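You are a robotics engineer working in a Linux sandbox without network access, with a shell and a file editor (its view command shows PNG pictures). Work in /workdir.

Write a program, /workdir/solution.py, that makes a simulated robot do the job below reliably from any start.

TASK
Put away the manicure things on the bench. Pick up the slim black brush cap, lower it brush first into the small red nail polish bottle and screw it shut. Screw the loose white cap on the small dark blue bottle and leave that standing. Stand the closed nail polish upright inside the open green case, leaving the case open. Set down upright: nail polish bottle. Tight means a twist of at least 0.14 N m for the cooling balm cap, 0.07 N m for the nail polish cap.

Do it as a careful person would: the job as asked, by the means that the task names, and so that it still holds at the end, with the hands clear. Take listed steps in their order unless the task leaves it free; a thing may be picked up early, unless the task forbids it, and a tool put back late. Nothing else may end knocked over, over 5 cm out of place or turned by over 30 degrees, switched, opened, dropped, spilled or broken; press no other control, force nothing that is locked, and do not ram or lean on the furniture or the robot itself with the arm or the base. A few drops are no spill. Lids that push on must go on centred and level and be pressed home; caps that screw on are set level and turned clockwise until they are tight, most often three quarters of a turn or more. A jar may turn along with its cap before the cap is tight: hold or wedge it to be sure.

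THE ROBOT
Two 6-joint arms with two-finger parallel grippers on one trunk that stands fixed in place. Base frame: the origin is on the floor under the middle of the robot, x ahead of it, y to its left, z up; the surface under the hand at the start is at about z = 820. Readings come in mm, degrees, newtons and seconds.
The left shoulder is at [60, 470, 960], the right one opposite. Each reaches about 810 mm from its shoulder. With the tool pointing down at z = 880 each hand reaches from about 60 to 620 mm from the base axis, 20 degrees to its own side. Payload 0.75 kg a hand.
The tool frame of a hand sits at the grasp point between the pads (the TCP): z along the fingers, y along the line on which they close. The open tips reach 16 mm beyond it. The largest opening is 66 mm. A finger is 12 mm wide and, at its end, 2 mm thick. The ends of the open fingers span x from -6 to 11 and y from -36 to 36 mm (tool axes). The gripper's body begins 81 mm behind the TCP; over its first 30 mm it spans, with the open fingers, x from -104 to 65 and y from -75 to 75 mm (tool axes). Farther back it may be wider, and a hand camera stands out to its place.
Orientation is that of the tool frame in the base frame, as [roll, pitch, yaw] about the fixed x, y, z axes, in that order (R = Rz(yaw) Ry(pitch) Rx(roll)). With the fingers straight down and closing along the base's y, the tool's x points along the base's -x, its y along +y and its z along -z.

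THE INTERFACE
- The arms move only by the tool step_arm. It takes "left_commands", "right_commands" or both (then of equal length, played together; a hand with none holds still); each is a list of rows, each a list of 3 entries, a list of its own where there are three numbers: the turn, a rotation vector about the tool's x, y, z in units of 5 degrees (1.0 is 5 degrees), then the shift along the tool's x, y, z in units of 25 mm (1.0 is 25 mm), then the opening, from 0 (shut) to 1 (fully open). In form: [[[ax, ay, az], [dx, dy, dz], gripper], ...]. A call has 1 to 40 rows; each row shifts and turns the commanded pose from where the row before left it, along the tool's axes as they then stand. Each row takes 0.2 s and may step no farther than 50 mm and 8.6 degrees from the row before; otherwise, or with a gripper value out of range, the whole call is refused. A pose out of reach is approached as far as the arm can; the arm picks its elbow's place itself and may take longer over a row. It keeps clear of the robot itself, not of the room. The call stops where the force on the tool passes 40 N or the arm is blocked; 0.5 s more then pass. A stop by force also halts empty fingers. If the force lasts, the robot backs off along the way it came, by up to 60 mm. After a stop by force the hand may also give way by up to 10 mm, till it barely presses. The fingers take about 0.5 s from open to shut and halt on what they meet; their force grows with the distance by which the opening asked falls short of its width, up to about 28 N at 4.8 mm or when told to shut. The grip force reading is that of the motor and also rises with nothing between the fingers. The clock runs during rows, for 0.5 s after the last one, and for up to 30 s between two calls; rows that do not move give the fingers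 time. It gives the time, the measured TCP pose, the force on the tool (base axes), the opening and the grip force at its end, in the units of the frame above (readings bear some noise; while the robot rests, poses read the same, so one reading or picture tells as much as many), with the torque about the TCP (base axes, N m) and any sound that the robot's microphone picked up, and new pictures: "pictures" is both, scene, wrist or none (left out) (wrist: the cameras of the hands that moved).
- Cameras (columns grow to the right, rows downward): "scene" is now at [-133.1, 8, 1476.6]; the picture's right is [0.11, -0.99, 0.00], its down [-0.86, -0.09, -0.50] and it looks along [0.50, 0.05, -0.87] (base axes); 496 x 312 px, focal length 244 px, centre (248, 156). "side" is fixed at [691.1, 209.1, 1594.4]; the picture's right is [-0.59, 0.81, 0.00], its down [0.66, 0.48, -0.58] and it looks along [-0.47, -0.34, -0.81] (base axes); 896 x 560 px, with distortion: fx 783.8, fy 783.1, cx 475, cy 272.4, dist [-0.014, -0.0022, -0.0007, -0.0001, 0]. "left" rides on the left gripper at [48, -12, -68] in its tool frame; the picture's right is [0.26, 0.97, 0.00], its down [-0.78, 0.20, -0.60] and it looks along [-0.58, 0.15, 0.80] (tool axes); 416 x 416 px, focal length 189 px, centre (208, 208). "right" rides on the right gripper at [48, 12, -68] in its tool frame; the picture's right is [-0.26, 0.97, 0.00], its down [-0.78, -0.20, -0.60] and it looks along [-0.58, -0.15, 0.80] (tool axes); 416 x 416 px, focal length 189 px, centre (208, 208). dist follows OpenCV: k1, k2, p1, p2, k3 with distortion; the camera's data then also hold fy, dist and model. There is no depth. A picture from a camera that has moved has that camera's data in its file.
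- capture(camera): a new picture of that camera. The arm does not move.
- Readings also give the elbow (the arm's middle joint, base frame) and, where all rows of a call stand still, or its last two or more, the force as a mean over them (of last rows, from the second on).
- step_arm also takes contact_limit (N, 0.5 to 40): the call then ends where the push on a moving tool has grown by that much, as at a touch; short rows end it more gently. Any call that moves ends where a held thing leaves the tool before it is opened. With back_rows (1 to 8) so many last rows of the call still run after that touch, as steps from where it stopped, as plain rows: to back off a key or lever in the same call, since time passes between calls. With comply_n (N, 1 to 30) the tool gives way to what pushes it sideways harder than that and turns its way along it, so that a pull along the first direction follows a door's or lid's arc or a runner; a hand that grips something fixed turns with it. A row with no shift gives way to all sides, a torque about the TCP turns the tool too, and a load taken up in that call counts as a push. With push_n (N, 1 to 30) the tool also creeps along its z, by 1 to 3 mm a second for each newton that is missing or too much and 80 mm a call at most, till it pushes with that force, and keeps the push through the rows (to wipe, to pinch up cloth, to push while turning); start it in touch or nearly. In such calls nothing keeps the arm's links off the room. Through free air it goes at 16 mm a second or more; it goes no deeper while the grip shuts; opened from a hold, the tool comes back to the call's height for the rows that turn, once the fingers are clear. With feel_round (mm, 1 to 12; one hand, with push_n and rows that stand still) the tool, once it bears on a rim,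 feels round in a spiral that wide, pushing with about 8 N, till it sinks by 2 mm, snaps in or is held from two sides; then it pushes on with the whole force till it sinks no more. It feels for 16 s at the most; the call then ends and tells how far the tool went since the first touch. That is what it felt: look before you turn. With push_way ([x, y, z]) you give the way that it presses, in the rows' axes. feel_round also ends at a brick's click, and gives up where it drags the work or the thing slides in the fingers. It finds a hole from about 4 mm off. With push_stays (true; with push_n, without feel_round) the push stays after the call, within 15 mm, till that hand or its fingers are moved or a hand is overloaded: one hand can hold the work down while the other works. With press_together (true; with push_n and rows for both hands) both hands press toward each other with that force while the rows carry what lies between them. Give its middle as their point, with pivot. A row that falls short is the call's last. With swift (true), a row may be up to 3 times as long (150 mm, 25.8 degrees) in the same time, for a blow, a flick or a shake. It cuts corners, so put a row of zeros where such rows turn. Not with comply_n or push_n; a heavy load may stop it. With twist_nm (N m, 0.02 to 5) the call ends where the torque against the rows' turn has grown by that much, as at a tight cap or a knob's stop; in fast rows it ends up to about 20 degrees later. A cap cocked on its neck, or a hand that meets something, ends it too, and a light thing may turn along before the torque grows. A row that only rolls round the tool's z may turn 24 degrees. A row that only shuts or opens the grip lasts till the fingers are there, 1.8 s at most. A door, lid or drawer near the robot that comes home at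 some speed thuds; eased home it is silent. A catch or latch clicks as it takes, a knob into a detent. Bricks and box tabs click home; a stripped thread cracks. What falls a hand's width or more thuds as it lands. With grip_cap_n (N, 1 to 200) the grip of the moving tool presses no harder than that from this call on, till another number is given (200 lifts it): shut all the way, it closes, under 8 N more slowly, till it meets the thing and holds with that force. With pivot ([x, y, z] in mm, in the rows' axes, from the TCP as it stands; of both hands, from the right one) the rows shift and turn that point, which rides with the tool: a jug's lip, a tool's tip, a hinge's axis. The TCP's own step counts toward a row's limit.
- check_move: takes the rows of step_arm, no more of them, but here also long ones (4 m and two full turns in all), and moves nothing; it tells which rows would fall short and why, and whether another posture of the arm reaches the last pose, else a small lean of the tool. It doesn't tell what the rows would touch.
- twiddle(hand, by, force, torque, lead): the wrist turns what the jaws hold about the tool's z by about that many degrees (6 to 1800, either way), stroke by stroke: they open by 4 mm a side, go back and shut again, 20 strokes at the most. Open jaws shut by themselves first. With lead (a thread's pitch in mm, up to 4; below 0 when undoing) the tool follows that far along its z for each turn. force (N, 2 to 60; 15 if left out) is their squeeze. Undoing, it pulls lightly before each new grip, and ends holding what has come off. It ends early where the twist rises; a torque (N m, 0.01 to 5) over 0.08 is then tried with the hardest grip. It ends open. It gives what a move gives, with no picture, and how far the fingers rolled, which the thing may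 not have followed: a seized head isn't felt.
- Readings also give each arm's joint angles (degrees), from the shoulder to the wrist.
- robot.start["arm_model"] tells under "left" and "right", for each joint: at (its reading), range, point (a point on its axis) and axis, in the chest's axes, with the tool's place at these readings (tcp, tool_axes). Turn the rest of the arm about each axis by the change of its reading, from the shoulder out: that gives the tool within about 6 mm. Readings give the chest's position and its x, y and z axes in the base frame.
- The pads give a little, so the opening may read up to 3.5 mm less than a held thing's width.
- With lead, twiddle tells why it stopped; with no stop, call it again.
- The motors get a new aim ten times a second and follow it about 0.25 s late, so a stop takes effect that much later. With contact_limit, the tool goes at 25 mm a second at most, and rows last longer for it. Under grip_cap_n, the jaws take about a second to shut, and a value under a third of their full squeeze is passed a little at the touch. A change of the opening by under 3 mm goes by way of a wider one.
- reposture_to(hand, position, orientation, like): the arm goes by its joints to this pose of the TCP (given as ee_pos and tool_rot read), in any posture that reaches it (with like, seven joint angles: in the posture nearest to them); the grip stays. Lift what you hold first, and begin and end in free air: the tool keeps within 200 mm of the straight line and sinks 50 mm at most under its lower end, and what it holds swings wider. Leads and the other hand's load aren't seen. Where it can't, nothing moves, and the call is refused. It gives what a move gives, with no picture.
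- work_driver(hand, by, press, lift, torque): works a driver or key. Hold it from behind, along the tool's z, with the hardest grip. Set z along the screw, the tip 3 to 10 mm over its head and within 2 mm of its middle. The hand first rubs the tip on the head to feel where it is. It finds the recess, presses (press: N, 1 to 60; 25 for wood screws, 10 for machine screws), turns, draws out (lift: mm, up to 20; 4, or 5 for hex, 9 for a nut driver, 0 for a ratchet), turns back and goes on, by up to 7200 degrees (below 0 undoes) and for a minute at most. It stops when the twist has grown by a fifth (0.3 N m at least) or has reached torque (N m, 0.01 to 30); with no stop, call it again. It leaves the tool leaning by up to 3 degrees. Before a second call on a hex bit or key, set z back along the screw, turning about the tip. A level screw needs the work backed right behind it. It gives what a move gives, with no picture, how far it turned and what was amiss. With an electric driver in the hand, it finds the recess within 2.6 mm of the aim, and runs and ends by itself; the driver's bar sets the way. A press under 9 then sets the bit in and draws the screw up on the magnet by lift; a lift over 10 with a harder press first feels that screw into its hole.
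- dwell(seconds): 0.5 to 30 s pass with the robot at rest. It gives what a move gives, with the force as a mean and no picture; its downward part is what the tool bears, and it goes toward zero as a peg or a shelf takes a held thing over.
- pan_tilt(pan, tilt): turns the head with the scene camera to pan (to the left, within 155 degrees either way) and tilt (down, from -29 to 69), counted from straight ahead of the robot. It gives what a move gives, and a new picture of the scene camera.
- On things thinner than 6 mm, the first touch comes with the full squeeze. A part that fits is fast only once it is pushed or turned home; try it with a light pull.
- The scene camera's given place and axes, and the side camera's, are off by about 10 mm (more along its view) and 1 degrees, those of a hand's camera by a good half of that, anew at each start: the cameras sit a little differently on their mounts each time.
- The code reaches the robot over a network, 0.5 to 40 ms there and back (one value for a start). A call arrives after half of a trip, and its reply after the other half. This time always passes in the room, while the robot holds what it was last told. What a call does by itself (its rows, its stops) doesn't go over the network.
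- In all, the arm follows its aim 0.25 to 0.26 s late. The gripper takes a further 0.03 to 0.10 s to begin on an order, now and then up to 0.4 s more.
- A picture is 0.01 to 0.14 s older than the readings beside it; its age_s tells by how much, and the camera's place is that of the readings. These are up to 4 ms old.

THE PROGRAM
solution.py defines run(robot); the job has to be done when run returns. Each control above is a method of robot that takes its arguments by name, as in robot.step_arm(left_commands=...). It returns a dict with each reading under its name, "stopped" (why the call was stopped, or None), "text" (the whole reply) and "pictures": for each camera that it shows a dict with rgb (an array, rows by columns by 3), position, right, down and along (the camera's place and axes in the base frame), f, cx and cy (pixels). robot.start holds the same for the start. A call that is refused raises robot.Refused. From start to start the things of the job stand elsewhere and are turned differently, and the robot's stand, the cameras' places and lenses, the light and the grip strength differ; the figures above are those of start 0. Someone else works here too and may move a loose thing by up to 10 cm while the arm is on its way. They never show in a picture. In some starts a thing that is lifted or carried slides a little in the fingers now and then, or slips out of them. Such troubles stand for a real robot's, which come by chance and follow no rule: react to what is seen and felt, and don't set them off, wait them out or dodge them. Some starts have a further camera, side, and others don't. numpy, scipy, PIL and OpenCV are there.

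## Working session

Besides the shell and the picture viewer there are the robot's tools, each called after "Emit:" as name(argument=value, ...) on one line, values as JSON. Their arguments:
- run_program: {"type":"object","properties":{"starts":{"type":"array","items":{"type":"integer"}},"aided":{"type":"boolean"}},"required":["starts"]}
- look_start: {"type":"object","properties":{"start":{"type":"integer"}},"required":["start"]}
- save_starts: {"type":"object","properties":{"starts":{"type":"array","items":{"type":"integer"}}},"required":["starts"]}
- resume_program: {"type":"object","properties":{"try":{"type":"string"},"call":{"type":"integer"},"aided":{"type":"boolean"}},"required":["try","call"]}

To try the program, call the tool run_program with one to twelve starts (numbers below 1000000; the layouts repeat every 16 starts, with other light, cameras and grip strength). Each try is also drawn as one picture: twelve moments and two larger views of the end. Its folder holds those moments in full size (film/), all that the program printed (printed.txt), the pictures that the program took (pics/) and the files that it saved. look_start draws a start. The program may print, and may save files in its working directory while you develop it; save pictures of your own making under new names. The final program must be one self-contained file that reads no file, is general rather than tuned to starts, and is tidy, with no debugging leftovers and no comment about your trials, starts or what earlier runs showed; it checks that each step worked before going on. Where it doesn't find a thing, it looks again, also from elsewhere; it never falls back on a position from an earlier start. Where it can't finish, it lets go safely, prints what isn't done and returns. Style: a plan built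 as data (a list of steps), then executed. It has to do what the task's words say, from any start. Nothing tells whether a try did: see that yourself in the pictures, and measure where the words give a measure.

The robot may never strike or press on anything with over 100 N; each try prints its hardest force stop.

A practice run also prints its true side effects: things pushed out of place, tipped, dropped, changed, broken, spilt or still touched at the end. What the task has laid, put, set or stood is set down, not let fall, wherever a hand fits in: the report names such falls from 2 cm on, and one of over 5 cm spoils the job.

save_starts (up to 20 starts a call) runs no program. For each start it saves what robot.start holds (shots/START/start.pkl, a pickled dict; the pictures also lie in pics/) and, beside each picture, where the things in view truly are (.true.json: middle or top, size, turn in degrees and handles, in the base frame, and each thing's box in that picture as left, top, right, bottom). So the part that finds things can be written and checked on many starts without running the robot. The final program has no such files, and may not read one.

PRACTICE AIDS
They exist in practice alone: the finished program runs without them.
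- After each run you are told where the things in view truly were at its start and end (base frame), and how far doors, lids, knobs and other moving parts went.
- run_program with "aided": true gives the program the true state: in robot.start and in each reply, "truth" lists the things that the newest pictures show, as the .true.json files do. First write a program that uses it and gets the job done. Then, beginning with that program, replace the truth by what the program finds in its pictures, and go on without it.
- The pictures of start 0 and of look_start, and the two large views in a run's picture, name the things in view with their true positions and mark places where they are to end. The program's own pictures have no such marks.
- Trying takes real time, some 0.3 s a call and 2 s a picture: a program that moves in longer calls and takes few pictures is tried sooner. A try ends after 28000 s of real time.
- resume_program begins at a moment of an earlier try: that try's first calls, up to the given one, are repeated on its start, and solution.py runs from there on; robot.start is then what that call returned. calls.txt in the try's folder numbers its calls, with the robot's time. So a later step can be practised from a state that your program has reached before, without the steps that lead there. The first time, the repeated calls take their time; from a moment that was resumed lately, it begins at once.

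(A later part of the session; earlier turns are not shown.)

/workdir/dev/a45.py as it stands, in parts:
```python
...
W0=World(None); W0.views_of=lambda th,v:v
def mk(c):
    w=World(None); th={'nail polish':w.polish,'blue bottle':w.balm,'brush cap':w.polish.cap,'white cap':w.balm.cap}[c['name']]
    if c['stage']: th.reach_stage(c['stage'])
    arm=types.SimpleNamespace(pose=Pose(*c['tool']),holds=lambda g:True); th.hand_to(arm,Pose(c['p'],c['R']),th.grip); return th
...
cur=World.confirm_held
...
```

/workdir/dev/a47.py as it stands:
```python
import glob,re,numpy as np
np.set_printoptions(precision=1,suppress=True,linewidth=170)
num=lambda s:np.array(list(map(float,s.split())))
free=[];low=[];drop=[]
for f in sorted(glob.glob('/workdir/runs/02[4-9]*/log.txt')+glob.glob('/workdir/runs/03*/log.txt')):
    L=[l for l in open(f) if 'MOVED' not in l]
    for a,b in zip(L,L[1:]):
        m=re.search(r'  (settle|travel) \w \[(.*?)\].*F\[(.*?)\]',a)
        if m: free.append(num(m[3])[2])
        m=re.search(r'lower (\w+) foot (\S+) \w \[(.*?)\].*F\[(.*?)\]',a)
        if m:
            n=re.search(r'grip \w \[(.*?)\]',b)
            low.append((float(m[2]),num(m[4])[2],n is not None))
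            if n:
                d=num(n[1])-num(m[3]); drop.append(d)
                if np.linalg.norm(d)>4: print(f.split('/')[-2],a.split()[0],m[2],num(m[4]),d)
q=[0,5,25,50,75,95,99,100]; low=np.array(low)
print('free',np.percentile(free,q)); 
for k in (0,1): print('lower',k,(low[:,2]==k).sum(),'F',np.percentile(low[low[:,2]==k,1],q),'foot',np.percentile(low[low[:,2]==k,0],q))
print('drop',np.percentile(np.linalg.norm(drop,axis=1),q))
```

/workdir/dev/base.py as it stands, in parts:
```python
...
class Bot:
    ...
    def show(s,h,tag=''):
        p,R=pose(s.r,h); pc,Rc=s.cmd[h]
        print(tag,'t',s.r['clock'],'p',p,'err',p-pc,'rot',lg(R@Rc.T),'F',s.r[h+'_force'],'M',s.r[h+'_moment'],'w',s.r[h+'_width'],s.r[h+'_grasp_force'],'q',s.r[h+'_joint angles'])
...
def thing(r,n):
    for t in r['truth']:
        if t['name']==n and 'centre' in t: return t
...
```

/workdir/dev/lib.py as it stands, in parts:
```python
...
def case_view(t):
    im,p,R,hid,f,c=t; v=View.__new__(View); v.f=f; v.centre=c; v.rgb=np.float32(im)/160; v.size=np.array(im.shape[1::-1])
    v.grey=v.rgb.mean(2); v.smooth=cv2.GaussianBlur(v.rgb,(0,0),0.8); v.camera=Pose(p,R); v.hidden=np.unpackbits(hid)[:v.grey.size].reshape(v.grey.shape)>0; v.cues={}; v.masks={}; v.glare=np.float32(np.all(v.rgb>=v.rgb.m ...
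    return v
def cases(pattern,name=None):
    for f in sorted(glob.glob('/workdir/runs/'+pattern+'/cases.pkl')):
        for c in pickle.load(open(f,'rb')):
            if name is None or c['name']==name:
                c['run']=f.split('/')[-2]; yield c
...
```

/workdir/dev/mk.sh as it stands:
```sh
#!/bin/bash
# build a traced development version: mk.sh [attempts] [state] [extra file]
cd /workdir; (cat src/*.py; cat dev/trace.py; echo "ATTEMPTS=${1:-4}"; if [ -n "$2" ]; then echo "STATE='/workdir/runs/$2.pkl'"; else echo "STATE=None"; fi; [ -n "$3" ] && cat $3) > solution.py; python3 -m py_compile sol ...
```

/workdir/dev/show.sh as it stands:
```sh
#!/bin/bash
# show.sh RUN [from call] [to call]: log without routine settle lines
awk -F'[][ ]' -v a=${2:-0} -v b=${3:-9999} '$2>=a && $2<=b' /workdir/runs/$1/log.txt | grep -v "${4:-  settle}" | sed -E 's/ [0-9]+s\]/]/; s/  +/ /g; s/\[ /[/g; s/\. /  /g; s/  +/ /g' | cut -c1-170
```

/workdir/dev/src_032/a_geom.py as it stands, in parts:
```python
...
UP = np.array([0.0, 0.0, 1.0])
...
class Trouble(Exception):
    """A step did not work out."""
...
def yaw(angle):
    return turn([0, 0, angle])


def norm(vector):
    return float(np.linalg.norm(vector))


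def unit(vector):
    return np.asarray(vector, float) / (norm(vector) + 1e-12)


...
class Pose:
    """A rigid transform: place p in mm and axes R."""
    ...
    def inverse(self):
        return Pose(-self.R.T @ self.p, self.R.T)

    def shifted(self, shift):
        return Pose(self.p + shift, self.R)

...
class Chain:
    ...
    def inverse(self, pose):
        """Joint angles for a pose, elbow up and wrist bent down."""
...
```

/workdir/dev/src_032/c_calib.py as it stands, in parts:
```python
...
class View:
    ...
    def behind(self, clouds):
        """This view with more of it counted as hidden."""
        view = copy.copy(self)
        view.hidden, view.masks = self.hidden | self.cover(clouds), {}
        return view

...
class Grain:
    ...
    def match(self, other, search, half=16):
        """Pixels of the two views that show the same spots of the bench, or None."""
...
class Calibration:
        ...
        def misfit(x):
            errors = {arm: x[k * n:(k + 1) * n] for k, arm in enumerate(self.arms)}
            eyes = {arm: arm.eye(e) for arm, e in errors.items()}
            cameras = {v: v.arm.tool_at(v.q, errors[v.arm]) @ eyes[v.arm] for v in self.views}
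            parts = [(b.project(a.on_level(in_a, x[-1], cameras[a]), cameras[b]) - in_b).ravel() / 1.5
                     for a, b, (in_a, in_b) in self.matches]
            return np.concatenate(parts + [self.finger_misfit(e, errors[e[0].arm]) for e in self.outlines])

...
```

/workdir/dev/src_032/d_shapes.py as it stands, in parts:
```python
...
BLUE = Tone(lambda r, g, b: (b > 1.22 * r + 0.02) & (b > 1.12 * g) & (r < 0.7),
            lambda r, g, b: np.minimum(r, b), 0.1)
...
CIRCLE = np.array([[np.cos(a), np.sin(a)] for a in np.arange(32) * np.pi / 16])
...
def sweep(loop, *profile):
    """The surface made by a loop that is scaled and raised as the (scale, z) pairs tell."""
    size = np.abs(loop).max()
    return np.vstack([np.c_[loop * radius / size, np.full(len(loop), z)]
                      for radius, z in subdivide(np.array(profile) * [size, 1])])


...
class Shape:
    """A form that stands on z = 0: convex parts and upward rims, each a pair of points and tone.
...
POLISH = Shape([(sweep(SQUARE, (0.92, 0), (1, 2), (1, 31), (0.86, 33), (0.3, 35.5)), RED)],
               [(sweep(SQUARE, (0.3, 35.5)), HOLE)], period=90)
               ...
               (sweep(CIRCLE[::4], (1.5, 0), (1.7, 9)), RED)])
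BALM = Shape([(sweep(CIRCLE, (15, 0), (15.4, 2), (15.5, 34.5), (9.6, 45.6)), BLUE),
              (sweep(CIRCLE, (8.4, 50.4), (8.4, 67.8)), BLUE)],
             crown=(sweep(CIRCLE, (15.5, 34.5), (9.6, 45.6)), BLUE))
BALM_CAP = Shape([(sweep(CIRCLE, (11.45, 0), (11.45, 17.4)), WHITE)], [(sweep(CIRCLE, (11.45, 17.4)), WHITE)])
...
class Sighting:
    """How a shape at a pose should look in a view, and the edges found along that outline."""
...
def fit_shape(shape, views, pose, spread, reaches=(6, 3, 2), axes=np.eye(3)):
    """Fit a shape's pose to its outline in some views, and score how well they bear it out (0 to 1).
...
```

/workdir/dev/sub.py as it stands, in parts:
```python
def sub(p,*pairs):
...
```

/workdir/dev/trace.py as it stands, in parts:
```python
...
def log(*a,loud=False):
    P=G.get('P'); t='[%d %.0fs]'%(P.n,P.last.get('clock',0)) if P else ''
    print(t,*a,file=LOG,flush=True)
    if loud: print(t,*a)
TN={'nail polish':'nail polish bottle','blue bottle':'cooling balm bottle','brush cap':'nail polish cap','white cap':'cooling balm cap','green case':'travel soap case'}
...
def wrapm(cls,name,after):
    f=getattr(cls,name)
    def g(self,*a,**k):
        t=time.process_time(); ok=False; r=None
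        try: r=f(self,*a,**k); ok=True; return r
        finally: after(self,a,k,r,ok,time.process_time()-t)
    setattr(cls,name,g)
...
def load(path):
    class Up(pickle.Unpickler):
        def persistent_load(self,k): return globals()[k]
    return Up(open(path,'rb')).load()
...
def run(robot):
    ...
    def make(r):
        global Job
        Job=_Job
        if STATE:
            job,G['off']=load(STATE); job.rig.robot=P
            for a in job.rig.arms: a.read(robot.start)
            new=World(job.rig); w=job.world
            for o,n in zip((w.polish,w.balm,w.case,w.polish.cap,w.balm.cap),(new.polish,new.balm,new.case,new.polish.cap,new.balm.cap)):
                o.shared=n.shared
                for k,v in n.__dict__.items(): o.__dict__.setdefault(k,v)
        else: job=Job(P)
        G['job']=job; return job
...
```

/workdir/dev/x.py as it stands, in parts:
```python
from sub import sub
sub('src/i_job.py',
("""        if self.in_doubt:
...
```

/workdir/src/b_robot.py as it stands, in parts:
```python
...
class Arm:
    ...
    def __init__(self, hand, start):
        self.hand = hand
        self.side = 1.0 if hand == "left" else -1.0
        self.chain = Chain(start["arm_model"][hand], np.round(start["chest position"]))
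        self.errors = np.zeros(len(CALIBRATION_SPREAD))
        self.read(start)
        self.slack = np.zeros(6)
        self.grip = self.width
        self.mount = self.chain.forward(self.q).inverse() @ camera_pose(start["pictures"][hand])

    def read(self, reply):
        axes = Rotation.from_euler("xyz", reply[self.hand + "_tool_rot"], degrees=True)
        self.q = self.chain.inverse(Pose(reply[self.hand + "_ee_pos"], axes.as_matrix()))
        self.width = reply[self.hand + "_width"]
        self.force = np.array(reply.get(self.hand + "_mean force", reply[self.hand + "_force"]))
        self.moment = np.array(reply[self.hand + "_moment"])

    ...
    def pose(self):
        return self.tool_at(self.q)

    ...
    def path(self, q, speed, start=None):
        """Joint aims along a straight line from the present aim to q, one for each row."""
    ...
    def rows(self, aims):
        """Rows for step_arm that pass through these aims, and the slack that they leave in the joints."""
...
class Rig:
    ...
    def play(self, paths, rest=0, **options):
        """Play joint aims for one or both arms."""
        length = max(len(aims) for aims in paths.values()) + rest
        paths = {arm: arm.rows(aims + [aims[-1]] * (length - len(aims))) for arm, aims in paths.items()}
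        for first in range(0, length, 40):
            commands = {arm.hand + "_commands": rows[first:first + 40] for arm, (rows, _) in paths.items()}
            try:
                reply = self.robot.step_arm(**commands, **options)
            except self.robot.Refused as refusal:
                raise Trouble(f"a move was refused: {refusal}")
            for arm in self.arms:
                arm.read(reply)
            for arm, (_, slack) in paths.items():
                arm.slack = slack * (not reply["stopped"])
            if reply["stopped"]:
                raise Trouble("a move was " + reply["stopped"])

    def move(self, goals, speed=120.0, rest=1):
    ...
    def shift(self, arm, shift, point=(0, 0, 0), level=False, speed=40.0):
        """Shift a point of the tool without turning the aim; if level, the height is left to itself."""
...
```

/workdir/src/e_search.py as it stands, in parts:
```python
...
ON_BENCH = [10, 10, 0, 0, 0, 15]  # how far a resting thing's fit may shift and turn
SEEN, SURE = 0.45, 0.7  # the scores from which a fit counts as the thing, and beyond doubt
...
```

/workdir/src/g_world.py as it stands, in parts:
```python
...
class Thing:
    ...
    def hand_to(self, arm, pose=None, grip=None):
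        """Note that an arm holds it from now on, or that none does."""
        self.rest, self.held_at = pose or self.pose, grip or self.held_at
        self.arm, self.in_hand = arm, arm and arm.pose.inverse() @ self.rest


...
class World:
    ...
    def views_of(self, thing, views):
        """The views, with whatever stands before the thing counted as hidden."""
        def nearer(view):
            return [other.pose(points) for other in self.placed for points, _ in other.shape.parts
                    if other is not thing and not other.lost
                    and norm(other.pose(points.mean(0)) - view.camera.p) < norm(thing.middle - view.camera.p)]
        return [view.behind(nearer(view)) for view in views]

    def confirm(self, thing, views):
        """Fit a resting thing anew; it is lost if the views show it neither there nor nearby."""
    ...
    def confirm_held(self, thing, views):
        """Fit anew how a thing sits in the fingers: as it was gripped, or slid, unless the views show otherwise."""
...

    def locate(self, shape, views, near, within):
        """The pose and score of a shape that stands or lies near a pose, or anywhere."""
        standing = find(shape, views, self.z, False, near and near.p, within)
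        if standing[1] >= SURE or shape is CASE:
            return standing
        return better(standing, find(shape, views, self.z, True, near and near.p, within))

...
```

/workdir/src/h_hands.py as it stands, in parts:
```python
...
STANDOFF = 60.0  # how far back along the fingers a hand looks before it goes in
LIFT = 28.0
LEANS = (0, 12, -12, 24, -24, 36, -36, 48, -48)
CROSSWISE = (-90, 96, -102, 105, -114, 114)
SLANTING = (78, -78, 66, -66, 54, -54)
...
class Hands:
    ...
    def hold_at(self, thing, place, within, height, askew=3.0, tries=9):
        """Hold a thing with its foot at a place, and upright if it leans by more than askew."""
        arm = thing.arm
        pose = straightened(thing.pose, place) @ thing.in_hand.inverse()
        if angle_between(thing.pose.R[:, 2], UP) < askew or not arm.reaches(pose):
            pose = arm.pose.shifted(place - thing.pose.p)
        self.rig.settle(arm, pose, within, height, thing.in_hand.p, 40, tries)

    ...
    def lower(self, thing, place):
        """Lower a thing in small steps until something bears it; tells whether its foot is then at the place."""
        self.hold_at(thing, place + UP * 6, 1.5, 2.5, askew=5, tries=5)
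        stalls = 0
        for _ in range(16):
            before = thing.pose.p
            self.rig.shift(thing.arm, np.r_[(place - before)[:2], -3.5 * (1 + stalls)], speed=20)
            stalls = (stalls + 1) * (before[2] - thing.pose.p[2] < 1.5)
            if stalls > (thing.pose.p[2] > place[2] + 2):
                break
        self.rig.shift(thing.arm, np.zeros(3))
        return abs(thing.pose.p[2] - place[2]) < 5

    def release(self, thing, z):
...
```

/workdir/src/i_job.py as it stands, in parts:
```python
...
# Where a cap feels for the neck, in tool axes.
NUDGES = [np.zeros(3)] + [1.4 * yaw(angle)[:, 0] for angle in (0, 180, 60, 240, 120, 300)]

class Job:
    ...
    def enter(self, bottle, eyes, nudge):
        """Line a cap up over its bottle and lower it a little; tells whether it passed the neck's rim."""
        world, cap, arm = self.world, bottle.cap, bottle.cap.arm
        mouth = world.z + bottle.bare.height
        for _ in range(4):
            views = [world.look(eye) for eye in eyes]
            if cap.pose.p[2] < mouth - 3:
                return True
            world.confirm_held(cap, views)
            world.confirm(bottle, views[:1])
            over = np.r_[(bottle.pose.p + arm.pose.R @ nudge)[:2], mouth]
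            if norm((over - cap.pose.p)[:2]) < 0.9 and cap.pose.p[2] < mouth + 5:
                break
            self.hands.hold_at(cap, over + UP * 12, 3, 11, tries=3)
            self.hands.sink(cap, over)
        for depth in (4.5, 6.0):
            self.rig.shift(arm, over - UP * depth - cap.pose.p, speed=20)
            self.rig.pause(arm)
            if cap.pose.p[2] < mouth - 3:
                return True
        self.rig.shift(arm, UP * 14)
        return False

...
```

```bash
cd /workdir/dev; python3 - <<'E'
from sub import sub
sub('src/b_robot.py',
('''        self.slack = np.zeros(6)
''','''        self.slack, self.unmet = np.zeros(6), np.zeros(6)
'''),
('''        paths = {arm: arm.rows(aims + [aims[-1]] * (length - len(aims))) for arm, aims in paths.items()}
        for first in range(0, length, 40):
            commands = {arm.hand + "_commands": rows[first:first + 40] for arm, (rows, _) in paths.items()}
''','''        plays = {arm: arm.rows(aims + [aims[-1]] * (length - len(aims))) for arm, aims in paths.items()}
        for first in range(0, length, 40):
            commands = {arm.hand + "_commands": rows[first:first + 40] for arm, (rows, _) in plays.items()}
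'''),
('''            for arm, (_, slack) in paths.items():
                arm.slack = slack * (not reply["stopped"])
            if reply["stopped"]:
                raise Trouble("a move was " + reply["stopped"])
''','''            for arm, (_, slack) in plays.items():
                arm.slack = slack * (not reply["stopped"])
            if reply["stopped"]:
                raise Trouble("a move was " + reply["stopped"])
        for arm, aims in paths.items():
            arm.unmet = arm.unmet + aims[-1] - arm.aim

    @contextlib.contextmanager
    def touching(self, arm):
        """For moves that end in a touch: what the arm could not follow is then taken back, so that it won't press."""
        arm.unmet = np.zeros(6)
        yield
        aims = arm.path(arm.aim, 120, start=arm.aim + arm.unmet)
        arm.slack, slack = arm.slack + arm.unmet, arm.slack
        self.play({arm: aims})
        arm.slack = slack
'''))
sub('src/h_hands.py',
(('''        self.hold_at(thing, place + UP * 6, 1.5, 2.5, askew=5, tries=5)
''','''        return abs(thing.pose.p[2] - place[2]) < 5
'''),'''        arm, stalls = thing.arm, 0
        with self.rig.touching(arm):
            self.hold_at(thing, place + UP * min(12, thing.pose.p[2] - place[2]), 1.5, 3, askew=5, tries=5)
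            for _ in range(16):
                before = thing.pose.p
                self.rig.shift(arm, np.r_[(place - before)[:2], -3.5 * (1 + stalls)], speed=20)
                stalls = (stalls + 1) * (before[2] - thing.pose.p[2] < 1.5 or arm.force[2] > BORNE)
                if stalls > (thing.pose.p[2] > place[2] + 2):
                    break
'''),
('LIFT = 28.0\n','LIFT = 28.0\nBORNE = 14.0  # the upward force that is more than the joints\' friction\n'))
E
cat sub.py; sed -n '/def lower/,/def release/p' ../src/h_hands.py
```

```text
def sub(p,*pairs):
    p='/workdir/'+p; s=open(p).read()
    for a,b in pairs:
        if isinstance(a,tuple):
            i=s.index(a[0]); j=s.index(a[1],i) if a[1] else len(s); s=s[:i]+b+s[j:]
        else:
            assert a in s,(p,a); s=s.replace(a,b)
    open(p,'w').write(s)
    def lower(self, thing, place):
        """Lower a thing in small steps until something bears it; tells whether its foot is then at the place."""
        arm, stalls = thing.arm, 0
        with self.rig.touching(arm):
            self.hold_at(thing, place + UP * min(12, thing.pose.p[2] - place[2]), 1.5, 3, askew=5, tries=5)
            for _ in range(16):
                before = thing.pose.p
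                self.rig.shift(arm, np.r_[(place - before)[:2], -3.5 * (1 + stalls)], speed=20)
                stalls = (stalls + 1) * (before[2] - thing.pose.p[2] < 1.5 or arm.force[2] > BORNE)
                if stalls > (thing.pose.p[2] > place[2] + 2):
                    break
        return abs(thing.pose.p[2] - place[2]) < 5

    def release(self, thing, z):
```

```bash
cd /workdir; sed -i 's/            for a in job.rig.arms: a.read(robot.start)/            for a in job.rig.arms: a.read(robot.start); a.unmet=np.zeros(6)/' dev/trace.py; dev/mk.sh 10 033_start62/state_191
```

```text
(no output)
```

Emit:
resume_program(try="033_start62", call=191, aided=true)

```text
start 62: the program ran to its end; ended at 679 s after 374 calls; force stops 0; side effects: none; picture: runs/037_start62/film.png
truly, at the start (base frame, mm): nail polish bottle middle [391.0, -90.0, 837.0], turned -164.0 degrees; cooling balm bottle middle [485.0, 161.0, 854.0], turned -167.0 degrees; travel soap case top [435.0, 19.0, 823.0], turned 24.0 degrees; travel soap case lid middle [414.0, 66.0, 887.0], turned to 120.0 degrees (shut 0.0, open 140.0); hand soap pump middle [554.0, 250.0, 975.0], slid to -0.0 (shut 0.0, open 12.0); cooling balm cap middle [340.0, 0.0, 829.0], turned -90.0 degrees; travel soap case middle [435.0, 19.0, 838.0], turned 24.0 degrees; nail polish cap middle [400.0, -200.0, 850.0], turned -90.0 degrees; hand soap bottle middle [565.0, 250.0, 886.0], turned -90.0 degrees; mouthwash cap middle [555.0, 370.0, 982.0], turned -90.0 degrees; mouthwash bottle middle [555.0, 370.0, 904.0], turned -90.0 degrees; nail tip stand middle [640.0, 155.0, 833.0], turned -90.0 degrees; middle bench drawer middle [460.0, 149.0, 669.0], slid to 0.0 (shut 0.0,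 open 400.0); wax pot middle [590.0, -72.0, 864.0], turned -110.0 degrees; lipstick cap middle [540.0, -270.0, 871.0], turned -90.0 degrees; electric toothbrush middle [670.0, 285.0, 941.0], turned -90.0 degrees
truly, at the end (base frame, mm): nail polish bottle middle [438.0, 19.0, 841.0], turned -134.0 degrees; cooling balm bottle middle [483.0, 165.0, 854.0], turned 87.0 degrees; travel soap case top [435.0, 19.0, 823.0], turned 24.0 degrees; mouthwash cap middle [555.0, 370.0, 982.0], turned -90.0 degrees; mouthwash bottle middle [555.0, 370.0, 904.0], turned -90.0 degrees; hand soap pump middle [554.0, 250.0, 975.0], slid to -0.0 (shut 0.0, open 12.0); towel tongs middle [522.0, -455.0, 828.0], turned -90.0 degrees; cooling balm cap middle [483.0, 165.0, 882.0], turned -154.0 degrees; lipstick cap middle [540.0, -270.0, 871.0], turned -90.0 degrees; lipstick middle [540.0, -270.0, 853.0], turned -90.0 degrees; hand soap bottle middle [565.0, 250.0, 886.0], turned -90.0 degrees; sprung arm of the tongs middle [548.0, -470.0, 828.0], turned to 12.0 degrees (shut 0.0, open 12.0); toothbrush middle [525.0, 534.0, 827.0], turned -86.0 degrees; travel soap case lid middle [414.0, 67.0, 887.0], turned to 120.1 degrees (shut 0.0, open 140.0); makeup sponge middle [555.0, -200.0, 834.0]; beaker middle [630.0, 465.0, 865.0], turned -90.0 degrees
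truly, parts that move: travel soap case lid turns from 0 (shut) to 140 (open) degrees: 120 at the start, 120 to 120.1 on the way, 120.1 at the end; hand soap pump slides from 0 (shut) to 12 (open) mm: -0 at the start, -0 to -0 on the way, -0 at the end; middle bench drawer slides from 0 (shut) to 400 (open) mm: 0 at the start, 0 to 0 on the way, 0 at the end; sprung arm of the tongs turns from 0 (shut) to 12 (open) degrees: 12 at the start, 12 to 12 on the way, 12 at the end; right bench drawer slides from 0 (shut) to 400 (open) mm: 0 at the start, 0 to 0 on the way, 0 at the end; wax warmer dial turns from 0 (shut) to 180 (open) degrees: 0 at the start, 0 to 0 on the way, 0 at the end; toothbrush key slides from 0 (shut) to 3 (open) mm: -0 at the start, -0 to -0 on the way, -0 at the end; straightener arm turns from -9 (shut) to 0 (open) degrees: -9 at the start, -9 to -9 on the way, -9 at the end
Could not put the white cap on the blue bottle: no hand can get at the white cap.
Could not put the white cap on the blue bottle: the blue bottle is not as it was.
The job is done.
```

```bash
cd /workdir; cat > dev/brief.sh <<'E'
#!/bin/bash
# brief.sh RUN [from] [to]: only plans, troubles, steps, lowers, odd fits
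/workdir/dev/show.sh $1 ${2:-0} ${3:-9999} | grep -E "plan|TROUBLE|==|lower|aside|search|FAIL|DROP|MOVED|STOP|SOUND|enter|thread|tight|regrip" | sed -E 's/ rel .*//; s/ yaw.*[0-9]//; s/ q6 -?[0-9]+//; s/ [0-9.]+s$//' | cut -c1-${W:-115}
E
chmod +x dev/brief.sh; dev/brief.sh 037_start62; cd dev; sed -e "s#glob.glob('/workdir/runs/02\[4-9\]\*/log.txt')+glob.glob('/workdir/runs/03\*/log.txt')#glob.glob('/workdir/runs/'+__import__('sys').argv[1]+'/log.txt')#" -i a47.py; python3 a47.py '037*'
```

```text
[191] plan white cap None None
[191] TROUBLE put the white cap on the blue bottle : no hand can get at the white cap
[191] plan white cap None None
[191] aside white cap False
[191] plan blue bottle left lean12 h21 18.0
[207] lower True foot 0.8 l [312.2 9.5 28.1] F[-8 16 1.] w30.8
[210] aside blue bottle True
[210] == (from 191) free up what no hand could get at
[210] plan white cap left lean36 h11 18.0
[224] search False 1 blue bottle [315.7 8.6 0 ] tilt0.0 | err[0.7 -1.5 -0.1] tilt0
[224] fit 0.42 blue bottle [315.7 8.6 0 ] tilt0.0 | err[0.7 -1.5 -0.1] tilt0 FAIL
[224] TROUBLE put the white cap on the blue bottle : the blue bottle is not as it was
[224] == (from 210) put the white cap on the blue bottle
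[234] lower True foot 0.8 l [313.4 108.5 18.4] F[2 -2 6.] w21.6
[253] search True 10 nail polish [314.8 -69.4 0 ] tilt0.0 | err[0.8 -1.4 0.8] tilt0
[253] search True 10 blue bottle [315.3 8.1 0 ] tilt0.0 | err[0.3 -1.9 -0.1] tilt0
[253] search True 10 white cap [315.5 108.9 0 ] tilt0.0 | err[-0.6 -1.1 -0.3] tilt0
[253] search True 10 green case [431.7 23.4 0 ] tilt0.0 | err[-0.3 -0.7 0 ] tilt0
[253] == (from 224) find the things
[253] plan white cap left lean0 h11 18.0
[300] enter False b [0 0 0.] at [-1.1 0.4 -7.2] l [317.9 6.5 96.2] F[-12 19 -4.] w21.5
[333] enter False b [1.4 0 0 ] at [-0.3 0.5 -8 ] l [318.3 4.7 97 ] F[-13 22 -3.] w21.5
[354] enter False b [-1.4 0 0 ] at [-3.2 0.5 -8.1] l [317.7 7.7 97.3] F[-11 19 -5.] w21.5
[377] enter False b [0.7 1.2 0 ] at [-1.1 1.4 -8.1] l [317.6 5.4 97.1] F[-11 23 -5.] w21.5
[407] enter False b [-0.7 -1.2 0 ] at [-2.1 -0.6 -8.5] l [319.8 6 97.6] F[-12 22 -3.] w21.5
[424] enter True b [-0.7 1.2 0 ] at [-1.1 1.1 6.9] l [318.4 5.1 82.2] F[0 -2 4.] w21.5
[429] lower True foot -1.3 l [320.3 3.8 76.3] F[-7 13 6.] w21.5
[431] == (from 253) put the white cap on the blue bottle
[434] search False 1 blue bottle [321.3 9.8 0 ] tilt0.0 | err[3.3 -0.2 -0.1] tilt0
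[434] plan blue bottle left lean0 h67 18.0
[437] search False 1 blue bottle [321.1 9.6 0 ] tilt0.0 | err[3 -0.4 -0.1] tilt0
[452] thread True [0.3, 0.64]
[452] == (from 431) screw the white cap on
[473] regrip True
[503] tight True l [361.4 35.6 142.9] F[1 -3 -4.] w21.3 24 8 8 20 21 19 11 15 13 12 45 20 38 43 22 24 40 30 14 26 4
[505] == (from 452) tighten the white cap
[516] lower True foot -0.4 l [471.5 172.7 70.1] F[2 -2 2.] w21.3
[519] == (from 505) leave the blue bottle standing in its place
[519] plan nail polish right lean24 h53 18.0
[535] search False 1 green case [433.9 24.2 0 ] tilt0.0 | err[1.8 0.2 0 ] tilt0
[544] lower True foot -0.1 r [435.6 21 62.7] F[-5 -5 8.] w14.2
[547] == (from 519) stand the nail polish in the case
[563] == (from 547) see that the blue bottle still stands
[565] == (from 563) take the hands away
037_start62 [544 -0.1 [-5. -5.  8.] [ 0.1 -1.2 -6.1]
free [-9.  -5.3 -1.8  4.   5.   6.   6.2  7. ]
lower 0 1 F [6. 6. 6. 6. 6. 6. 6. 6.] foot [-1.3 -1.3 -1.3 -1.3 -1.3 -1.3 -1.3 -1.3]
lower 1 4 F [1.  1.1 1.8 4.  6.5 7.7 7.9 8. ] foot [-0.4 -0.4 -0.2  0.4  0.8  0.8  0.8  0.8]
drop [0.2 0.3 0.5 1.  2.6 5.5 6.1 6.2]
```

```bash
cd /workdir; dev/show.sh 037_start62 253 431 "  grip" | grep -v "blue bottle \[" | cut -c1-135 | sed -E 's/ q6 -?[0-9]+//; s/white cap//; s/ yaw.*//' | head -60
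```

```text
[253] search True 10 nail polish [314.8 -69.4 0 ] tilt0.0 | err[0.8 -1.4 0.8] tilt0
[253] search True 10  [315.5 108.9 0 ] tilt0.0 | err[-0.6 -1.1 -0.3] tilt0
[253] search True 10 green case [431.7 23.4 0 ] tilt0.0 | err[-0.3 -0.7 0 ] tilt0
[253] == (from 224) find the things rel 286 242
[253] plan  left lean0 h11 18.0 0.8s
[254] travel r [290.6 -379.6 202.1] F[11 6 3.] w32.8 off [0.6 0.4 2.1] 0.0s
[255] travel l [317.2 108.4 78.9] F[1 -1 6.] w40.4 off [1.6 -0.5 0.9] 0.1s
[256] fit 0.82  [317.3 111.3 0 ] tilt0.0 | err[1.2 1.3 -0.3] tilt0
[258] fit 0.73  [317.3 111.2 0 ] tilt0.0 | err[1.2 1.2 -0.3] tilt0
[258] settle l [316.1 111.7 76 ] F[1 -0 4.] w40.4 off [-1.1 0.5 -2 ]
[260] settle l [316.7 111.6 27 ] F[1 -4 5.] w40.4 off [-0.5 0.4 -0 ]
[264] settle l [317.4 110.8 18 ] F[-8 12 1.] w40.4 off [0.2 -0.4 -0 ]
[267] settle l [318 109.7 47.9] F[12 -16 -3.] w21.5 off [0.6 -1.2 1.6]
[269] travel l [315.2 8.4 116.3] F[6 -12 4.] w21.5 off [-0.1 0.3 8.2] 0.4s
[271] travel r [156.5 -45.7 66.7] F[-2 3 6.] w66.0 off [5.6 -0.7 -3.3] 0.1s
[273] fit 0.88  [317 10.9 94 ] tilt3.1 inhand[-2.7 -0.1 3.3] a2.3 w21.5 | err[2.6 0.3 -2.3] tilt2
[274] settle l [319.6 4.9 102.8] F[-12 22 -4.] w21.5 off [1.2 -0.5 1.8]
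[279] fit 0.87  [319.9 8.2 69.1] tilt0.6 inhand[-2.1 -0.1 3.3] a2.3 w21.5 | err[2.7 -0.8 -2.2] tilt1
[279] settle l [320.3 5.9 90.4] F[6 -8 5.] w21.5 off [1.9 0.2 -10.7]
[288] fit 0.77  [320.4 8.2 71.9] tilt0.5 inhand[-2.1 -0.1 3.3] a2.3 w21.5 | err[2.3 -0.8 -1.4] tilt1
[288] settle l [320.9 5.9 93.1] F[6 -9 4.] w21.5 off [2.5 0 -7.9]
[294] fit 0.79  [319.7 7.8 71.5] tilt0.5 inhand[-2.1 -0.1 3.3] a2.3 w21.5 | err[2.6 -1.1 -1.8] tilt1
[294] settle l [320.2 5.5 92.7] F[5 -10 4.] w21.5 off [1.8 -0.3 -8.3]
[300] enter False b [0 0 0.] at [-1.1 0.4 -7.2] l [317.9 6.5 96.2] F[-12 19 -4.] w21.5
[302] fit 0.85  [319.4 9.2 74.6] tilt0.3 inhand[-2.4 -0.1 3.3] a2.3 w21.5 | err[2.3 -0.8 -1.7] tilt1
[302] settle l [320 6.6 95.8] F[-12 19 -4.] w21.5 off [0.6 2.8 -5.2]
[305] fit 0.81  [320.9 5.7 69.8] tilt0.9 inhand[-2.1 -0.1 3.3] a2.3 w21.5 | err[2.7 -1.3 -1.5] tilt1
[305] settle l [321.3 3.5 91 ] F[-0 1 5.] w21.5 off [2.5 -0.5 -10 ]
[313] fit 0.81  [320.6 5.7 71.2] tilt0.6 inhand[-2.1 -0.1 3.3] a2.3 w21.5 | err[3.5 -1.2 -2.1] tilt1
[313] settle l [321.1 3.5 92.5] F[3 -7 6.] w21.5 off [1.7 -0.5 -8.6]
[327] fit 0.90  [321.7 5.1 74.5] tilt0.8 inhand[-2.5 -0.1 3.3] a2.3 w21.5 | err[2.5 -0.8 -1.8] tilt1
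[328] settle l [318.8 3.5 92.7] F[6 -9 5.] w21.5 off [-0.4 0.1 -8.3]
[333] enter False b [1.4 0 0 ] at [-0.3 0.5 -8 ] l [318.3 4.7 97 ] F[-13 22 -3.] w21.5
[335] fit 0.78  [319.8 7.1 75.4] tilt0.5 inhand[-2.2 -0.1 3.3] a2.3 w21.5 | err[2.7 -0.8 -1.9] tilt2
[335] settle l [320.3 4.8 96.7] F[-13 22 -3.] w21.5 off [1.5 -1.7 -4.4]
[339] fit 0.86  [320.8 9.2 68.4] tilt0.3 inhand[-2.1 -0.1 3.3] a2.3 w21.5 | err[2.7 -0.8 -1.9] tilt2
[340] settle l [318.7 7.8 98.3] F[-9 16 -5.] w21.5 off [-0.3 1.8 -2.7]
[344] fit 0.86  [320.8 8.9 70.6] tilt0.4 inhand[-2.2 -0.1 3.3] a2.3 w21.5 | err[2.7 -1.1 -1.7] tilt2
[344] settle l [321.4 6.5 91.8] F[5 -8 5.] w21.5 off [2.7 0.1 -9.2]
[347] fit 0.86  [319.7 9 69 ] tilt0.3 inhand[-2.1 -0.1 3.3] a2.3 w21.5 | err[2.6 -1 -2.3] tilt2
[347] settle l [320.3 6.7 90.2] F[6 -8 4.] w21.5 off [1.8 0.3 -10.8]
[354] enter False b [-1.4 0 0 ] at [-3.2 0.5 -8.1] l [317.7 7.7 97.3] F[-11 19 -5.] w21.5
[356] fit 0.78  [318.8 9.6 75.8] tilt0.3 inhand[-2 -0.1 3.3] a2.3 w21.5 | err[2.7 -1.4 -1.5] tilt2
[357] settle l [318.8 4.5 100.5] F[-12 22 -4.] w21.5 off [0.8 0.7 -0.5]
[361] fit 0.76  [318.9 5.9 70 ] tilt0.7 inhand[-2.3 -0.1 3.3] a2.3 w21.5 | err[2.8 -1 -2.3] tilt1
[361] settle l [319.4 3.5 91.2] F[3 -5 6.] w21.5 off [1.2 -0 -9.8]
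[366] fit 0.82  [319.7 5.8 71.6] tilt0.7 inhand[-2.2 -0.1 3.3] a2.3 w21.5 | err[2.5 -1.1 -1.7] tilt1
[366] settle l [320.2 3.5 92.9] F[1 -5 6.] w21.5 off [2.1 -0.3 -8.2]
[369] fit 0.82  [319.5 6.2 70.2] tilt0.6 inhand[-2.1 -0.1 3.3] a2.3 w21.5 | err[2.4 -0.7 -2.1] tilt2
[369] settle l [320 4 91.5] F[4 -6 5.] w21.5 off [1.9 0.1 -9.6]
[377] enter False b [0.7 1.2 0 ] at [-1.1 1.4 -8.1] l [317.6 5.4 97.1] F[-11 23 -5.] w21.5
[379] fit 0.78  [318.6 8.5 75.6] tilt0.5 inhand[-3 -0.1 3.3] a2.3 w21.5 | err[2.5 0.6 -2.7] tilt3
[379] settle l [319.4 5.4 96.8] F[-11 23 -5.] w21.5 off [-1.4 0.7 -4.2]
[391] fit 0.86  [322.2 7.6 69.4] tilt0.5 inhand[-2.4 -0.1 3.3] a2.3 w21.5 | err[3.1 -0.4 -1.9] tilt3
[391] settle l [322.8 5 90.7] F[5 -7 4.] w21.5 off [2 0 -10.4]
[396] fit 0.79  [322.2 7.4 70.6] tilt0.5 inhand[-2.5 -0.1 3.3] a2.3 w21.5 | err[2.1 -0.6 -2.7] tilt3
[396] settle l [322.8 4.7 91.8] F[4 -7 4.] w21.5 off [2 -0.2 -9.2]
[399] fit 0.83  [322.2 7.2 70.3] tilt0.6 inhand[-2.5 -0.1 3.3] a2.3 w21.5 | err[2.1 -0.8 -2 ] tilt3
[399] settle l [322.8 4.6 91.5] F[3 -7 5.] w21.5 off [2.2 -0.5 -9.5]
[407] enter False b [-0.7 -1.2 0 ] at [-2.1 -0.6 -8.5] l [319.8 6 97.6] F[-12 22 -3.] w21.5
```

```bash
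cd /workdir/dev; sed -n '/^class View/,/^def /p' ../src/c_calib.py | head -90; cd ..; dev/sum.sh '03[2-7]*' | sed -E 's/.*(enter [A-Z]*).*/\1/' | tr '\n' ' '; dev/sum.sh '02[4-9]*' | sed -E 's/.*(enter [A-Z]*).*/\1/' | tr '\n' ' '
```

```text
class View:
    """A picture of a hand camera, balanced so that the bench is white."""

    def __init__(self, arm, picture):
        self.arm, self.q, self.width = arm, arm.q.copy(), arm.width
        self.f = picture["f"]
        self.centre = np.array([picture["cx"], picture["cy"]]) - 0.5
        rgb = np.asarray(picture["rgb"], np.float32)
        self.size = np.array(rgb.shape[1::-1])
        upper = rgb[:rgb.shape[0] // 2].reshape(-1, 3)
        light = upper[upper.mean(1) >= np.percentile(upper.mean(1), 50)]
        self.rgb = rgb / np.median(light, 0)
        self.grey = self.rgb.mean(2)
        self.smooth = cv2.GaussianBlur(self.rgb, (0, 0), 0.8)
        self.tint = np.ptp(self.smooth, axis=2) / (self.grey + 1e-3)
        self.rough = cv2.morphologyEx(self.smooth.mean(2), cv2.MORPH_GRADIENT, np.ones((3, 3)))
        self.bench = (self.grey > 0.45) & (self.tint < 0.2)
        self.glare = np.float32(rgb.min(2) > 249)
        self.update()

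    def update(self):
        self.tool = self.arm.tool_at(self.q)
        self.camera = self.tool @ self.arm.eye()
        self.hidden = self.cover([self.tool(finger(FINGER_BODY, side, self.width)) for side in (-1, 1)])
        self.cues, self.masks = {}, {}

    def cue(self, tone):
        if tone not in self.cues:
            self.cues[tone] = tone.cue(*cv2.split(self.rgb))
        return self.cues[tone]

    def tinted(self, tone):
        if tone not in self.masks:
            self.masks[tone] = tone.test(*cv2.split(self.smooth)) & ~self.hidden
        return self.masks[tone]

    def blobs(self, tone):
        """The pixels that speak for a thing of this tone; a white one is lighter than the bench around it."""
        if not tone.either_way:
            return np.float32(self.tinted(tone))
        blue = self.smooth[..., 2]
        around = cv2.medianBlur(np.uint8(np.clip(blue * 160, 0, 255)), 51) / 160
        return np.float32(self.tinted(tone) * (around > 0.7) * np.clip((blue - around - 0.03) / 0.06, 0, 1))

    def project(self, points, camera=None):
        camera = camera or self.camera
        local = (np.asarray(points) - camera.p) @ camera.R
        return local[..., :2] / np.maximum(local[..., 2:], 1.0) * self.f + self.centre

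    def on_level(self, pixels, z, camera=None):
        """Where the rays through these pixels meet the level z."""
        camera = camera or self.camera
        flat = (np.asarray(pixels) - self.centre) / self.f
        rays = np.concatenate([flat, np.ones(flat.shape[:-1] + (1,))], -1) @ camera.R.T
        return camera.p + rays * (z - camera.p[2]) / np.minimum(rays[..., 2:], -1e-3)

    def inside(self, pixels, margin=2):
        return np.all((pixels > margin) & (pixels < self.size - 1 - margin), -1)

    def shows(self, pixels):
        """Which pixels lie in the picture and clear of the fingers."""
        shown = self.inside(pixels, 4)
        shown[shown] = ~self.hidden[tuple(np.round(pixels[shown]).astype(int).T[::-1])]
        return shown

    def sees(self, point):
        return angle_between(point - self.camera.p, self.camera.R[:, 2]) < 56

    def cover(self, clouds):
        """Mask of what some convex clouds of points hide."""
        mask = np.zeros(self.grey.shape, np.uint8)
        for cloud in clouds:
            if np.min((cloud - self.camera.p) @ self.camera.R[:, 2]) > 5:
                cv2.fillConvexPoly(mask, cv2.convexHull(np.int32(np.round(self.project(cloud)))), 1)
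        return cv2.dilate(mask, np.ones((5, 5), np.uint8)) > 0

    def behind(self, clouds):
        """This view with more of it counted as hidden."""
        view = copy.copy(self)
        view.hidden, view.masks = self.hidden | self.cover(clouds), {}
        return view

    def from_above(self, images, corner, shape, z, step=1.0):
        """Resample images on a level grid; the last result marks the cells that are seen well."""
        x, y = np.meshgrid(corner[0] + step * np.arange(shape[1]), corner[1] + step * np.arange(shape[0]))
        pixels = self.project(np.stack([x, y, np.full_like(x, z)], -1)).astype(np.float32)
        steep = np.hypot(x - self.camera.p[0], y - self.camera.p[1]) < 1.5 * (self.camera.p[2] - z)
        maps = [cv2.remap(np.float32(image), pixels[..., 0], pixels[..., 1], cv2.INTER_LINEAR)
                for image in images]
        return maps + [steep & self.inside(pixels)]
enter TT enter TT enter TT enter TT enter TT enter TT enter TT enter TT enter TFN enter T enter T enter T enter  enter  enter T enter FFFFFT enter TFFFFFFFFFFT enter TT enter TFT enter TFT enter TT enter TT enter TFT enter TFFFFT enter TFFFFFFT enter TT enter  enter  enter  enter TT enter TFFFFFT enter TT enter TT enter TT enter TFFFFFT 
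```

```bash
cd /workdir/dev; cat > a48.py <<'E'
from a45 import *
def pairs(name,bn,pats=('02[2-9]*','03*')):
  for pat in pats:
    for f in sorted(glob.glob('/workdir/runs/'+pat+'/cases.pkl')):
        C=pickle.load(open(f,'rb')); out=[]; first=None
        for c,b in zip(C,C[1:]):
            if c['name']==name and c['tool'] and b['name']==bn and b['n']==c['n'] and c['truth'] and b['truth'] and not b['tool'] and len(c['views'])==2:
                c['run']=f.split('/')[-2]
                if first is None or c['n']-last>45: first=Pose(*c['tool']).inverse()@Pose(c['p'],c['R']); k=0
                last=c['n']; k+=1
                if k<=3: c['first']=first; out.append((c,b))
        yield out
def aligned(view,shape,pose):
    ray=unit(pose(shape.middle)-view.camera.p); side=unit(np.cross(ray,UP)); axes=np.c_[side,np.cross(side,ray),ray]
    fit,score=fit_shape(shape,[view],pose,[3,3,2,0,0,0],axes=axes)
    v=copy.copy(view); v.camera=view.camera.shifted((pose.p-fit.p)*(score>SEEN)); return v,(pose.p-fit.p)@axes,score
def prep(c,b):
    th=mk(c); T=th.arm.pose; th.hand_to(th.arm,T@c['first']); bs=BALM if 'blue' in b['name'] else POLISH
    V=[case_view(t) for t in c['views']]
    B=fit_shape(bs,[case_view(t) for t in b['views']],Pose(b['p'],b['R']),ON_BENCH)[0]
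    eb=B(bs.middle)-b['truth']['centre']
    def e(Q): return (Q(th.shape.middle)-c['truth']['centre']-eb*[1,1,0]-[0,0,c['z']-820])@T.R
    return th,T,bs,V,B,e
def one(a):
    c,b=a; th,T,bs,V,B,e=prep(c,b); P=th.pose; sh=th.shape; out=[e(P)]
    def run(vs):
        th.hand_to(th.arm,P)
        try: cur(W0,th,vs)
        except Trouble: pass
        return e(th.pose)
    out.append(run(V)); v2,d,s=aligned(V[1].behind([P(sh.points)]),bs,B); v2.hidden=V[1].hidden; V2=[V[0],v2]
    out.append(run(V2))
    for sp in ([3,.5,3,0,0,0],[3,1.5,3,0,0,0],[3,1,3,1,3,0]):
        out.append(e(fit_shape(sh,V2,th.pose,sp,(5,3,2),T.R)[0]))
    return c['run'],c['n'],np.array(out),d,s
if __name__=='__main__':
  for name,bn in (('white cap','blue bottle'),('brush cap','nail polish')):
    R=[]
    for C in pairs(name,bn):
        if C:
            with mp.Pool(2) as p: R+=p.map(one,C)
    E=np.array([r[2] for r in R]); D=np.array([r[3] for r in R]); print(name,len(R),'align mean',D.mean(0),'sd',D.std(0),'score',np.percentile([r[4] for r in R],[5,50]))
    for k in range(3): print('xyz'[k],'mean',E[...,k].mean(0),'sd',E[...,k].std(0))
    n=np.linalg.norm(E[...,:2],axis=2); print('>1.3',(n>1.3).mean(0),'>2',(n>2).mean(0))
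    pickle.dump(R,open(name[:5]+'.pkl','wb'))
E
python3 a48.py
```

```text
white cap 97 align mean [ 0.09 -0.38 -2.4 ] sd [0.82 0.92 1.31] score [0.86 1.  ]
x mean [-0.34 -0.4  -0.4  -0.44 -0.44 -0.45] sd [0.68 0.68 0.66 0.56 0.56 0.53]
y mean [-0.17 -0.16 -0.16 -0.16 -0.16 -0.17] sd [0.44 0.44 0.44 0.44 0.45 0.44]
z mean [0.01 0.08 0.05 0.15 0.15 0.17] sd [1.24 1.15 1.13 0.78 0.78 0.74]
>1.3 [0.12 0.11 0.11 0.1  0.11 0.09] >2 [0.02 0.02 0.02 0.01 0.01 0.  ]
brush cap 99 align mean [-0.09 -0.87 -2.69] sd [0.67 0.9  1.01] score [0.89 0.96]
x mean [0.76 0.36 0.32 0.32 0.32 0.3 ] sd [0.54 0.63 0.62 0.62 0.63 0.68]
y mean [ 0.01  0.01  0.01  0.04  0.04 -0.02] sd [0.44 0.45 0.46 0.44 0.44 0.47]
z mean [-0.35  0.05  0.08  0.47  0.47  0.39] sd [1.13 1.35 1.09 0.74 0.74 0.95]
>1.3 [0.23 0.08 0.09 0.09 0.09 0.13] >2 [0.01 0.01 0.01 0.01 0.01 0.01]
```

```bash
cd /workdir/dev; cat > a49.py <<'E'
from a45 import *
import re
rows={True:[],False:[]}
for f in sorted(glob.glob('/workdir/runs/02[4-9]*/cases.pkl')+glob.glob('/workdir/runs/03[1-9]*/cases.pkl')+glob.glob('/workdir/runs/0[4-9]*/cases.pkl')):
    C=pickle.load(open(f,'rb')); L=open(f[:-9]+'log.txt').read().split('\n')
    for l in L:
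        m=re.match(r'\[(\d+) .*  enter (\w+) ',l)
        if not m or m[2] not in('True','False'): continue
        P=[(c,b) for c,b in zip(C,C[1:]) if c['tool'] and b['n']==c['n'] and not b['tool'] and 0<=int(m[1])-c['n']<12 and c['truth'] and b['truth']]
        if not P or P[-1][0]['name']!='white cap': continue
        c,b=P[-1]; d=np.subtract(c['truth']['centre'],b['truth']['centre']); T=Pose(*c['tool'])
        rows[m[2]=='True'].append(np.r_[(d*[1,1,0]@T.R)[:2],d[2]-8.7-33.9,c['truth']['tilt'],int(f.split('/')[-2][:3]),int(f.split('/')[-2][9:])])
for k,r in rows.items():
    r=np.array(r); print(k,len(r)); print('  '.join('%.1f,%.1f|%.0f|%d:%d'%(x[0],x[1],x[3],x[4],x[5]) for x in r))
E
python3 a49.py
```

```text
True 26
0.0,0.0|1|24:33  1.4,-0.4|1|24:34  -0.9,-0.5|1|24:39  -1.4,0.4|2|24:47  0.0,0.0|2|25:35  0.0,0.0|1|25:36  -1.4,0.4|2|25:37  -0.1,2.2|0|25:38  -2.2,-0.1|1|25:40  -0.5,0.9|3|25:41  1.0,0.3|3|29:42  0.0,0.0|2|29:43  0.0,0.0|1|29:44  0.9,0.5|2|29:45  0.0,0.0|2|29:46  0.7,0.7|3|29:48  1.0,0.3|1|32:49  0.0,0.0|1|32:50  0.0,0.0|2|32:51  0.9,0.5|0|32:52  0.9,0.5|2|32:53  0.9,0.5|4|32:54  1.4,-0.4|3|32:55  -0.5,0.9|2|32:56  0.0,0.0|4|36:61  1.2,-0.7|3|37:62
False 39
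1.7,1.0|0|24:33  0.0,0.0|0|24:33  3.6,-0.2|1|24:33  2.4,-2.1|1|24:33  2.1,2.4|1|24:33  2.2,0.1|1|24:33  0.9,0.5|1|24:33  4.5,0.2|0|24:33  3.2,-1.6|0|24:33  2.6,1.5|0|24:33  0.0,0.0|0|24:39  0.9,0.5|1|24:47  0.0,0.0|2|25:37  0.5,-0.9|2|25:38  -1.4,0.4|1|25:38  1.7,1.0|1|25:38  -0.4,-1.4|0|25:38  0.0,0.0|0|25:40  -1.4,0.4|0|25:40  2.2,0.1|0|25:40  0.5,-0.9|0|25:40  -0.1,2.2|0|25:40  0.0,0.0|1|25:40  0.3,1.4|1|29:43  -1.4,0.3|3|29:43  2.2,0.2|3|29:43  0.2,-2.2|3|29:43  -0.2,2.2|3|29:43  0.4,1.4|1|29:48  -1.9,1.2|1|29:48  1.7,1.0|3|29:48  -0.4,-1.4|1|29:48  -0.1,2.2|1|29:48  -0.9,-0.5|1|33:60  1.5,-1.7|1|37:62  4.0,-3.1|1|37:62  -0.7,-1.2|2|37:62  2.2,-0.4|2|37:62  1.1,-3.9|3|37:62
```

```bash
cd /workdir/dev; cat > a50.py <<'E'
from a48 import *
def balm(dr=0,dz=0,dn=0,dt=0,ds=0):
    return Shape([(sweep(CIRCLE,(15+dr,0),(15.4+dr,2),(15.5+dr,34.5+dz),(9.6+ds,45.6+dz)),BLUE),(sweep(CIRCLE,(8.4+dn,50.4),(8.4+dn,67.8+dt)),BLUE)],crown=(sweep(CIRCLE,(15.5+dr,34.5+dz),(9.6+ds,45.6+dz)),BLUE))
VAR=[balm(),balm(dr=.3),balm(dr=-.3),balm(dz=-1),balm(dz=1),balm(dn=.3),balm(dn=-.3),balm(dt=-1)]
def one(a):
    c,b=a; T=Pose(*c['tool']); V=[case_view(t) for t in b['views']]; o=[]; v2=case_view(c['views'][1]).behind([Pose(c['p'],c['R'])(BALM_CAP.points)])
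    for s in VAR:
        B,sc=fit_shape(s,V,Pose(b['p'],b['R']),ON_BENCH); S=Sighting(s,B,V[0],2); m=S.misfit(B)
        F,sc2=fit_shape(s,[v2],B,[2,2,2,0,0,0]); S2=Sighting(s,F,v2,2)
        o.append([*(B.p@T.R)[:2],sc,np.mean(np.minimum(abs(m),1)),np.mean(np.minimum(abs(S2.misfit(F)),1)),F.p[2]-B.p[2]])
    o=np.array(o); o[:,:2]-=o[0,:2]; return o
R=[]
for C in pairs('white cap','blue bottle'): R+=map(one,C[:2])
print(np.mean(R,0).round(3))
E
python3 a50.py
```

```text
[[ 0.    0.    0.89  0.3   0.21 -0.06]
 [-0.34 -0.03  0.92  0.23  0.23 -0.24]
 [ 0.36  0.03  0.81  0.45  0.23  0.11]
 [-0.2  -0.01  0.87  0.36  0.21  0.39]
 [ 0.2   0.01  0.91  0.25  0.25 -0.33]
 [ 0.   -0.    0.9   0.29  0.23 -0.08]
 [ 0.   -0.    0.88  0.31  0.21 -0.04]
 [-0.   -0.    0.89  0.3   0.22  0.12]]
```

```bash
cd /workdir/dev; python3 - <<'E'
from sub import sub
sub('src/d_shapes.py',('(15, 0), (15.4, 2), (15.5, 34.5), (9.6, 45.6)','(15.3, 0), (15.7, 2), (15.8, 34.5), (9.6, 45.6)'),('CIRCLE, (15.5, 34.5), (9.6','CIRCLE, (15.8, 34.5), (9.6'))
sub('src/g_world.py',('''    def locate(self, shape''','''    def confirm_pair(self, bottle, views):
        """Fit a bottle and the cap held over it. A second view is first shifted to agree on the bottle's place."""
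        cap = bottle.cap
        self.confirm_held(cap, views)
        self.confirm(bottle, views[:1])
        if len(views) > 1:
            pose, score = fit_shape(bottle.shape, self.views_of(bottle, views[1:]), bottle.pose, [2, 2, 2, 0, 0, 0])
            if score > SURE:
                views[1].camera = views[1].camera.shifted(bottle.pose.p - pose.p)
                cap.hand_to(cap.arm, fit_shape(cap.shape, self.views_of(cap, views), cap.pose,
                                               [3, 0.5, 3, 0, 0, 0], (5, 3, 2), cap.arm.pose.R)[0])

    def locate(self, shape'''))
sub('src/i_job.py',('''            world.confirm_held(cap, views)
            world.confirm(bottle, views[:1])
''','''            world.confirm_pair(bottle, views)
'''),('NUDGES = [np.zeros(3)] + [1.4 * yaw(angle)[:, 0] for angle in (0, 180, 60, 240, 120, 300)]','NUDGES = [np.zeros(3)] * 2 + [1.1 * yaw(angle)[:, 0] for angle in (0, 180, 60, 240, 120, 300)]'))
E
cat >> trace.py <<'E'
def _pp(s,a,k,r,ok,t):
    if ok:
        b=a[0]; c=b.cap; T=G['P'].truth; R=c.arm.pose.R; e=(c.pose.p-b.pose(UP*b.bare.height))@R
        tr=(np.subtract(T[TN[c.name]]['centre'],T[TN[b.name]]['centre'])*[1,1,0]@R)[:2] if TN[c.name] in T and TN[b.name] in T else ''
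        log('  pair',c.name[0],e,tr)
wrapm(World,'confirm_pair',_pp)
E
cd ..; dev/mk.sh 10 033_start63/state_211
```

```text
(no output)
```

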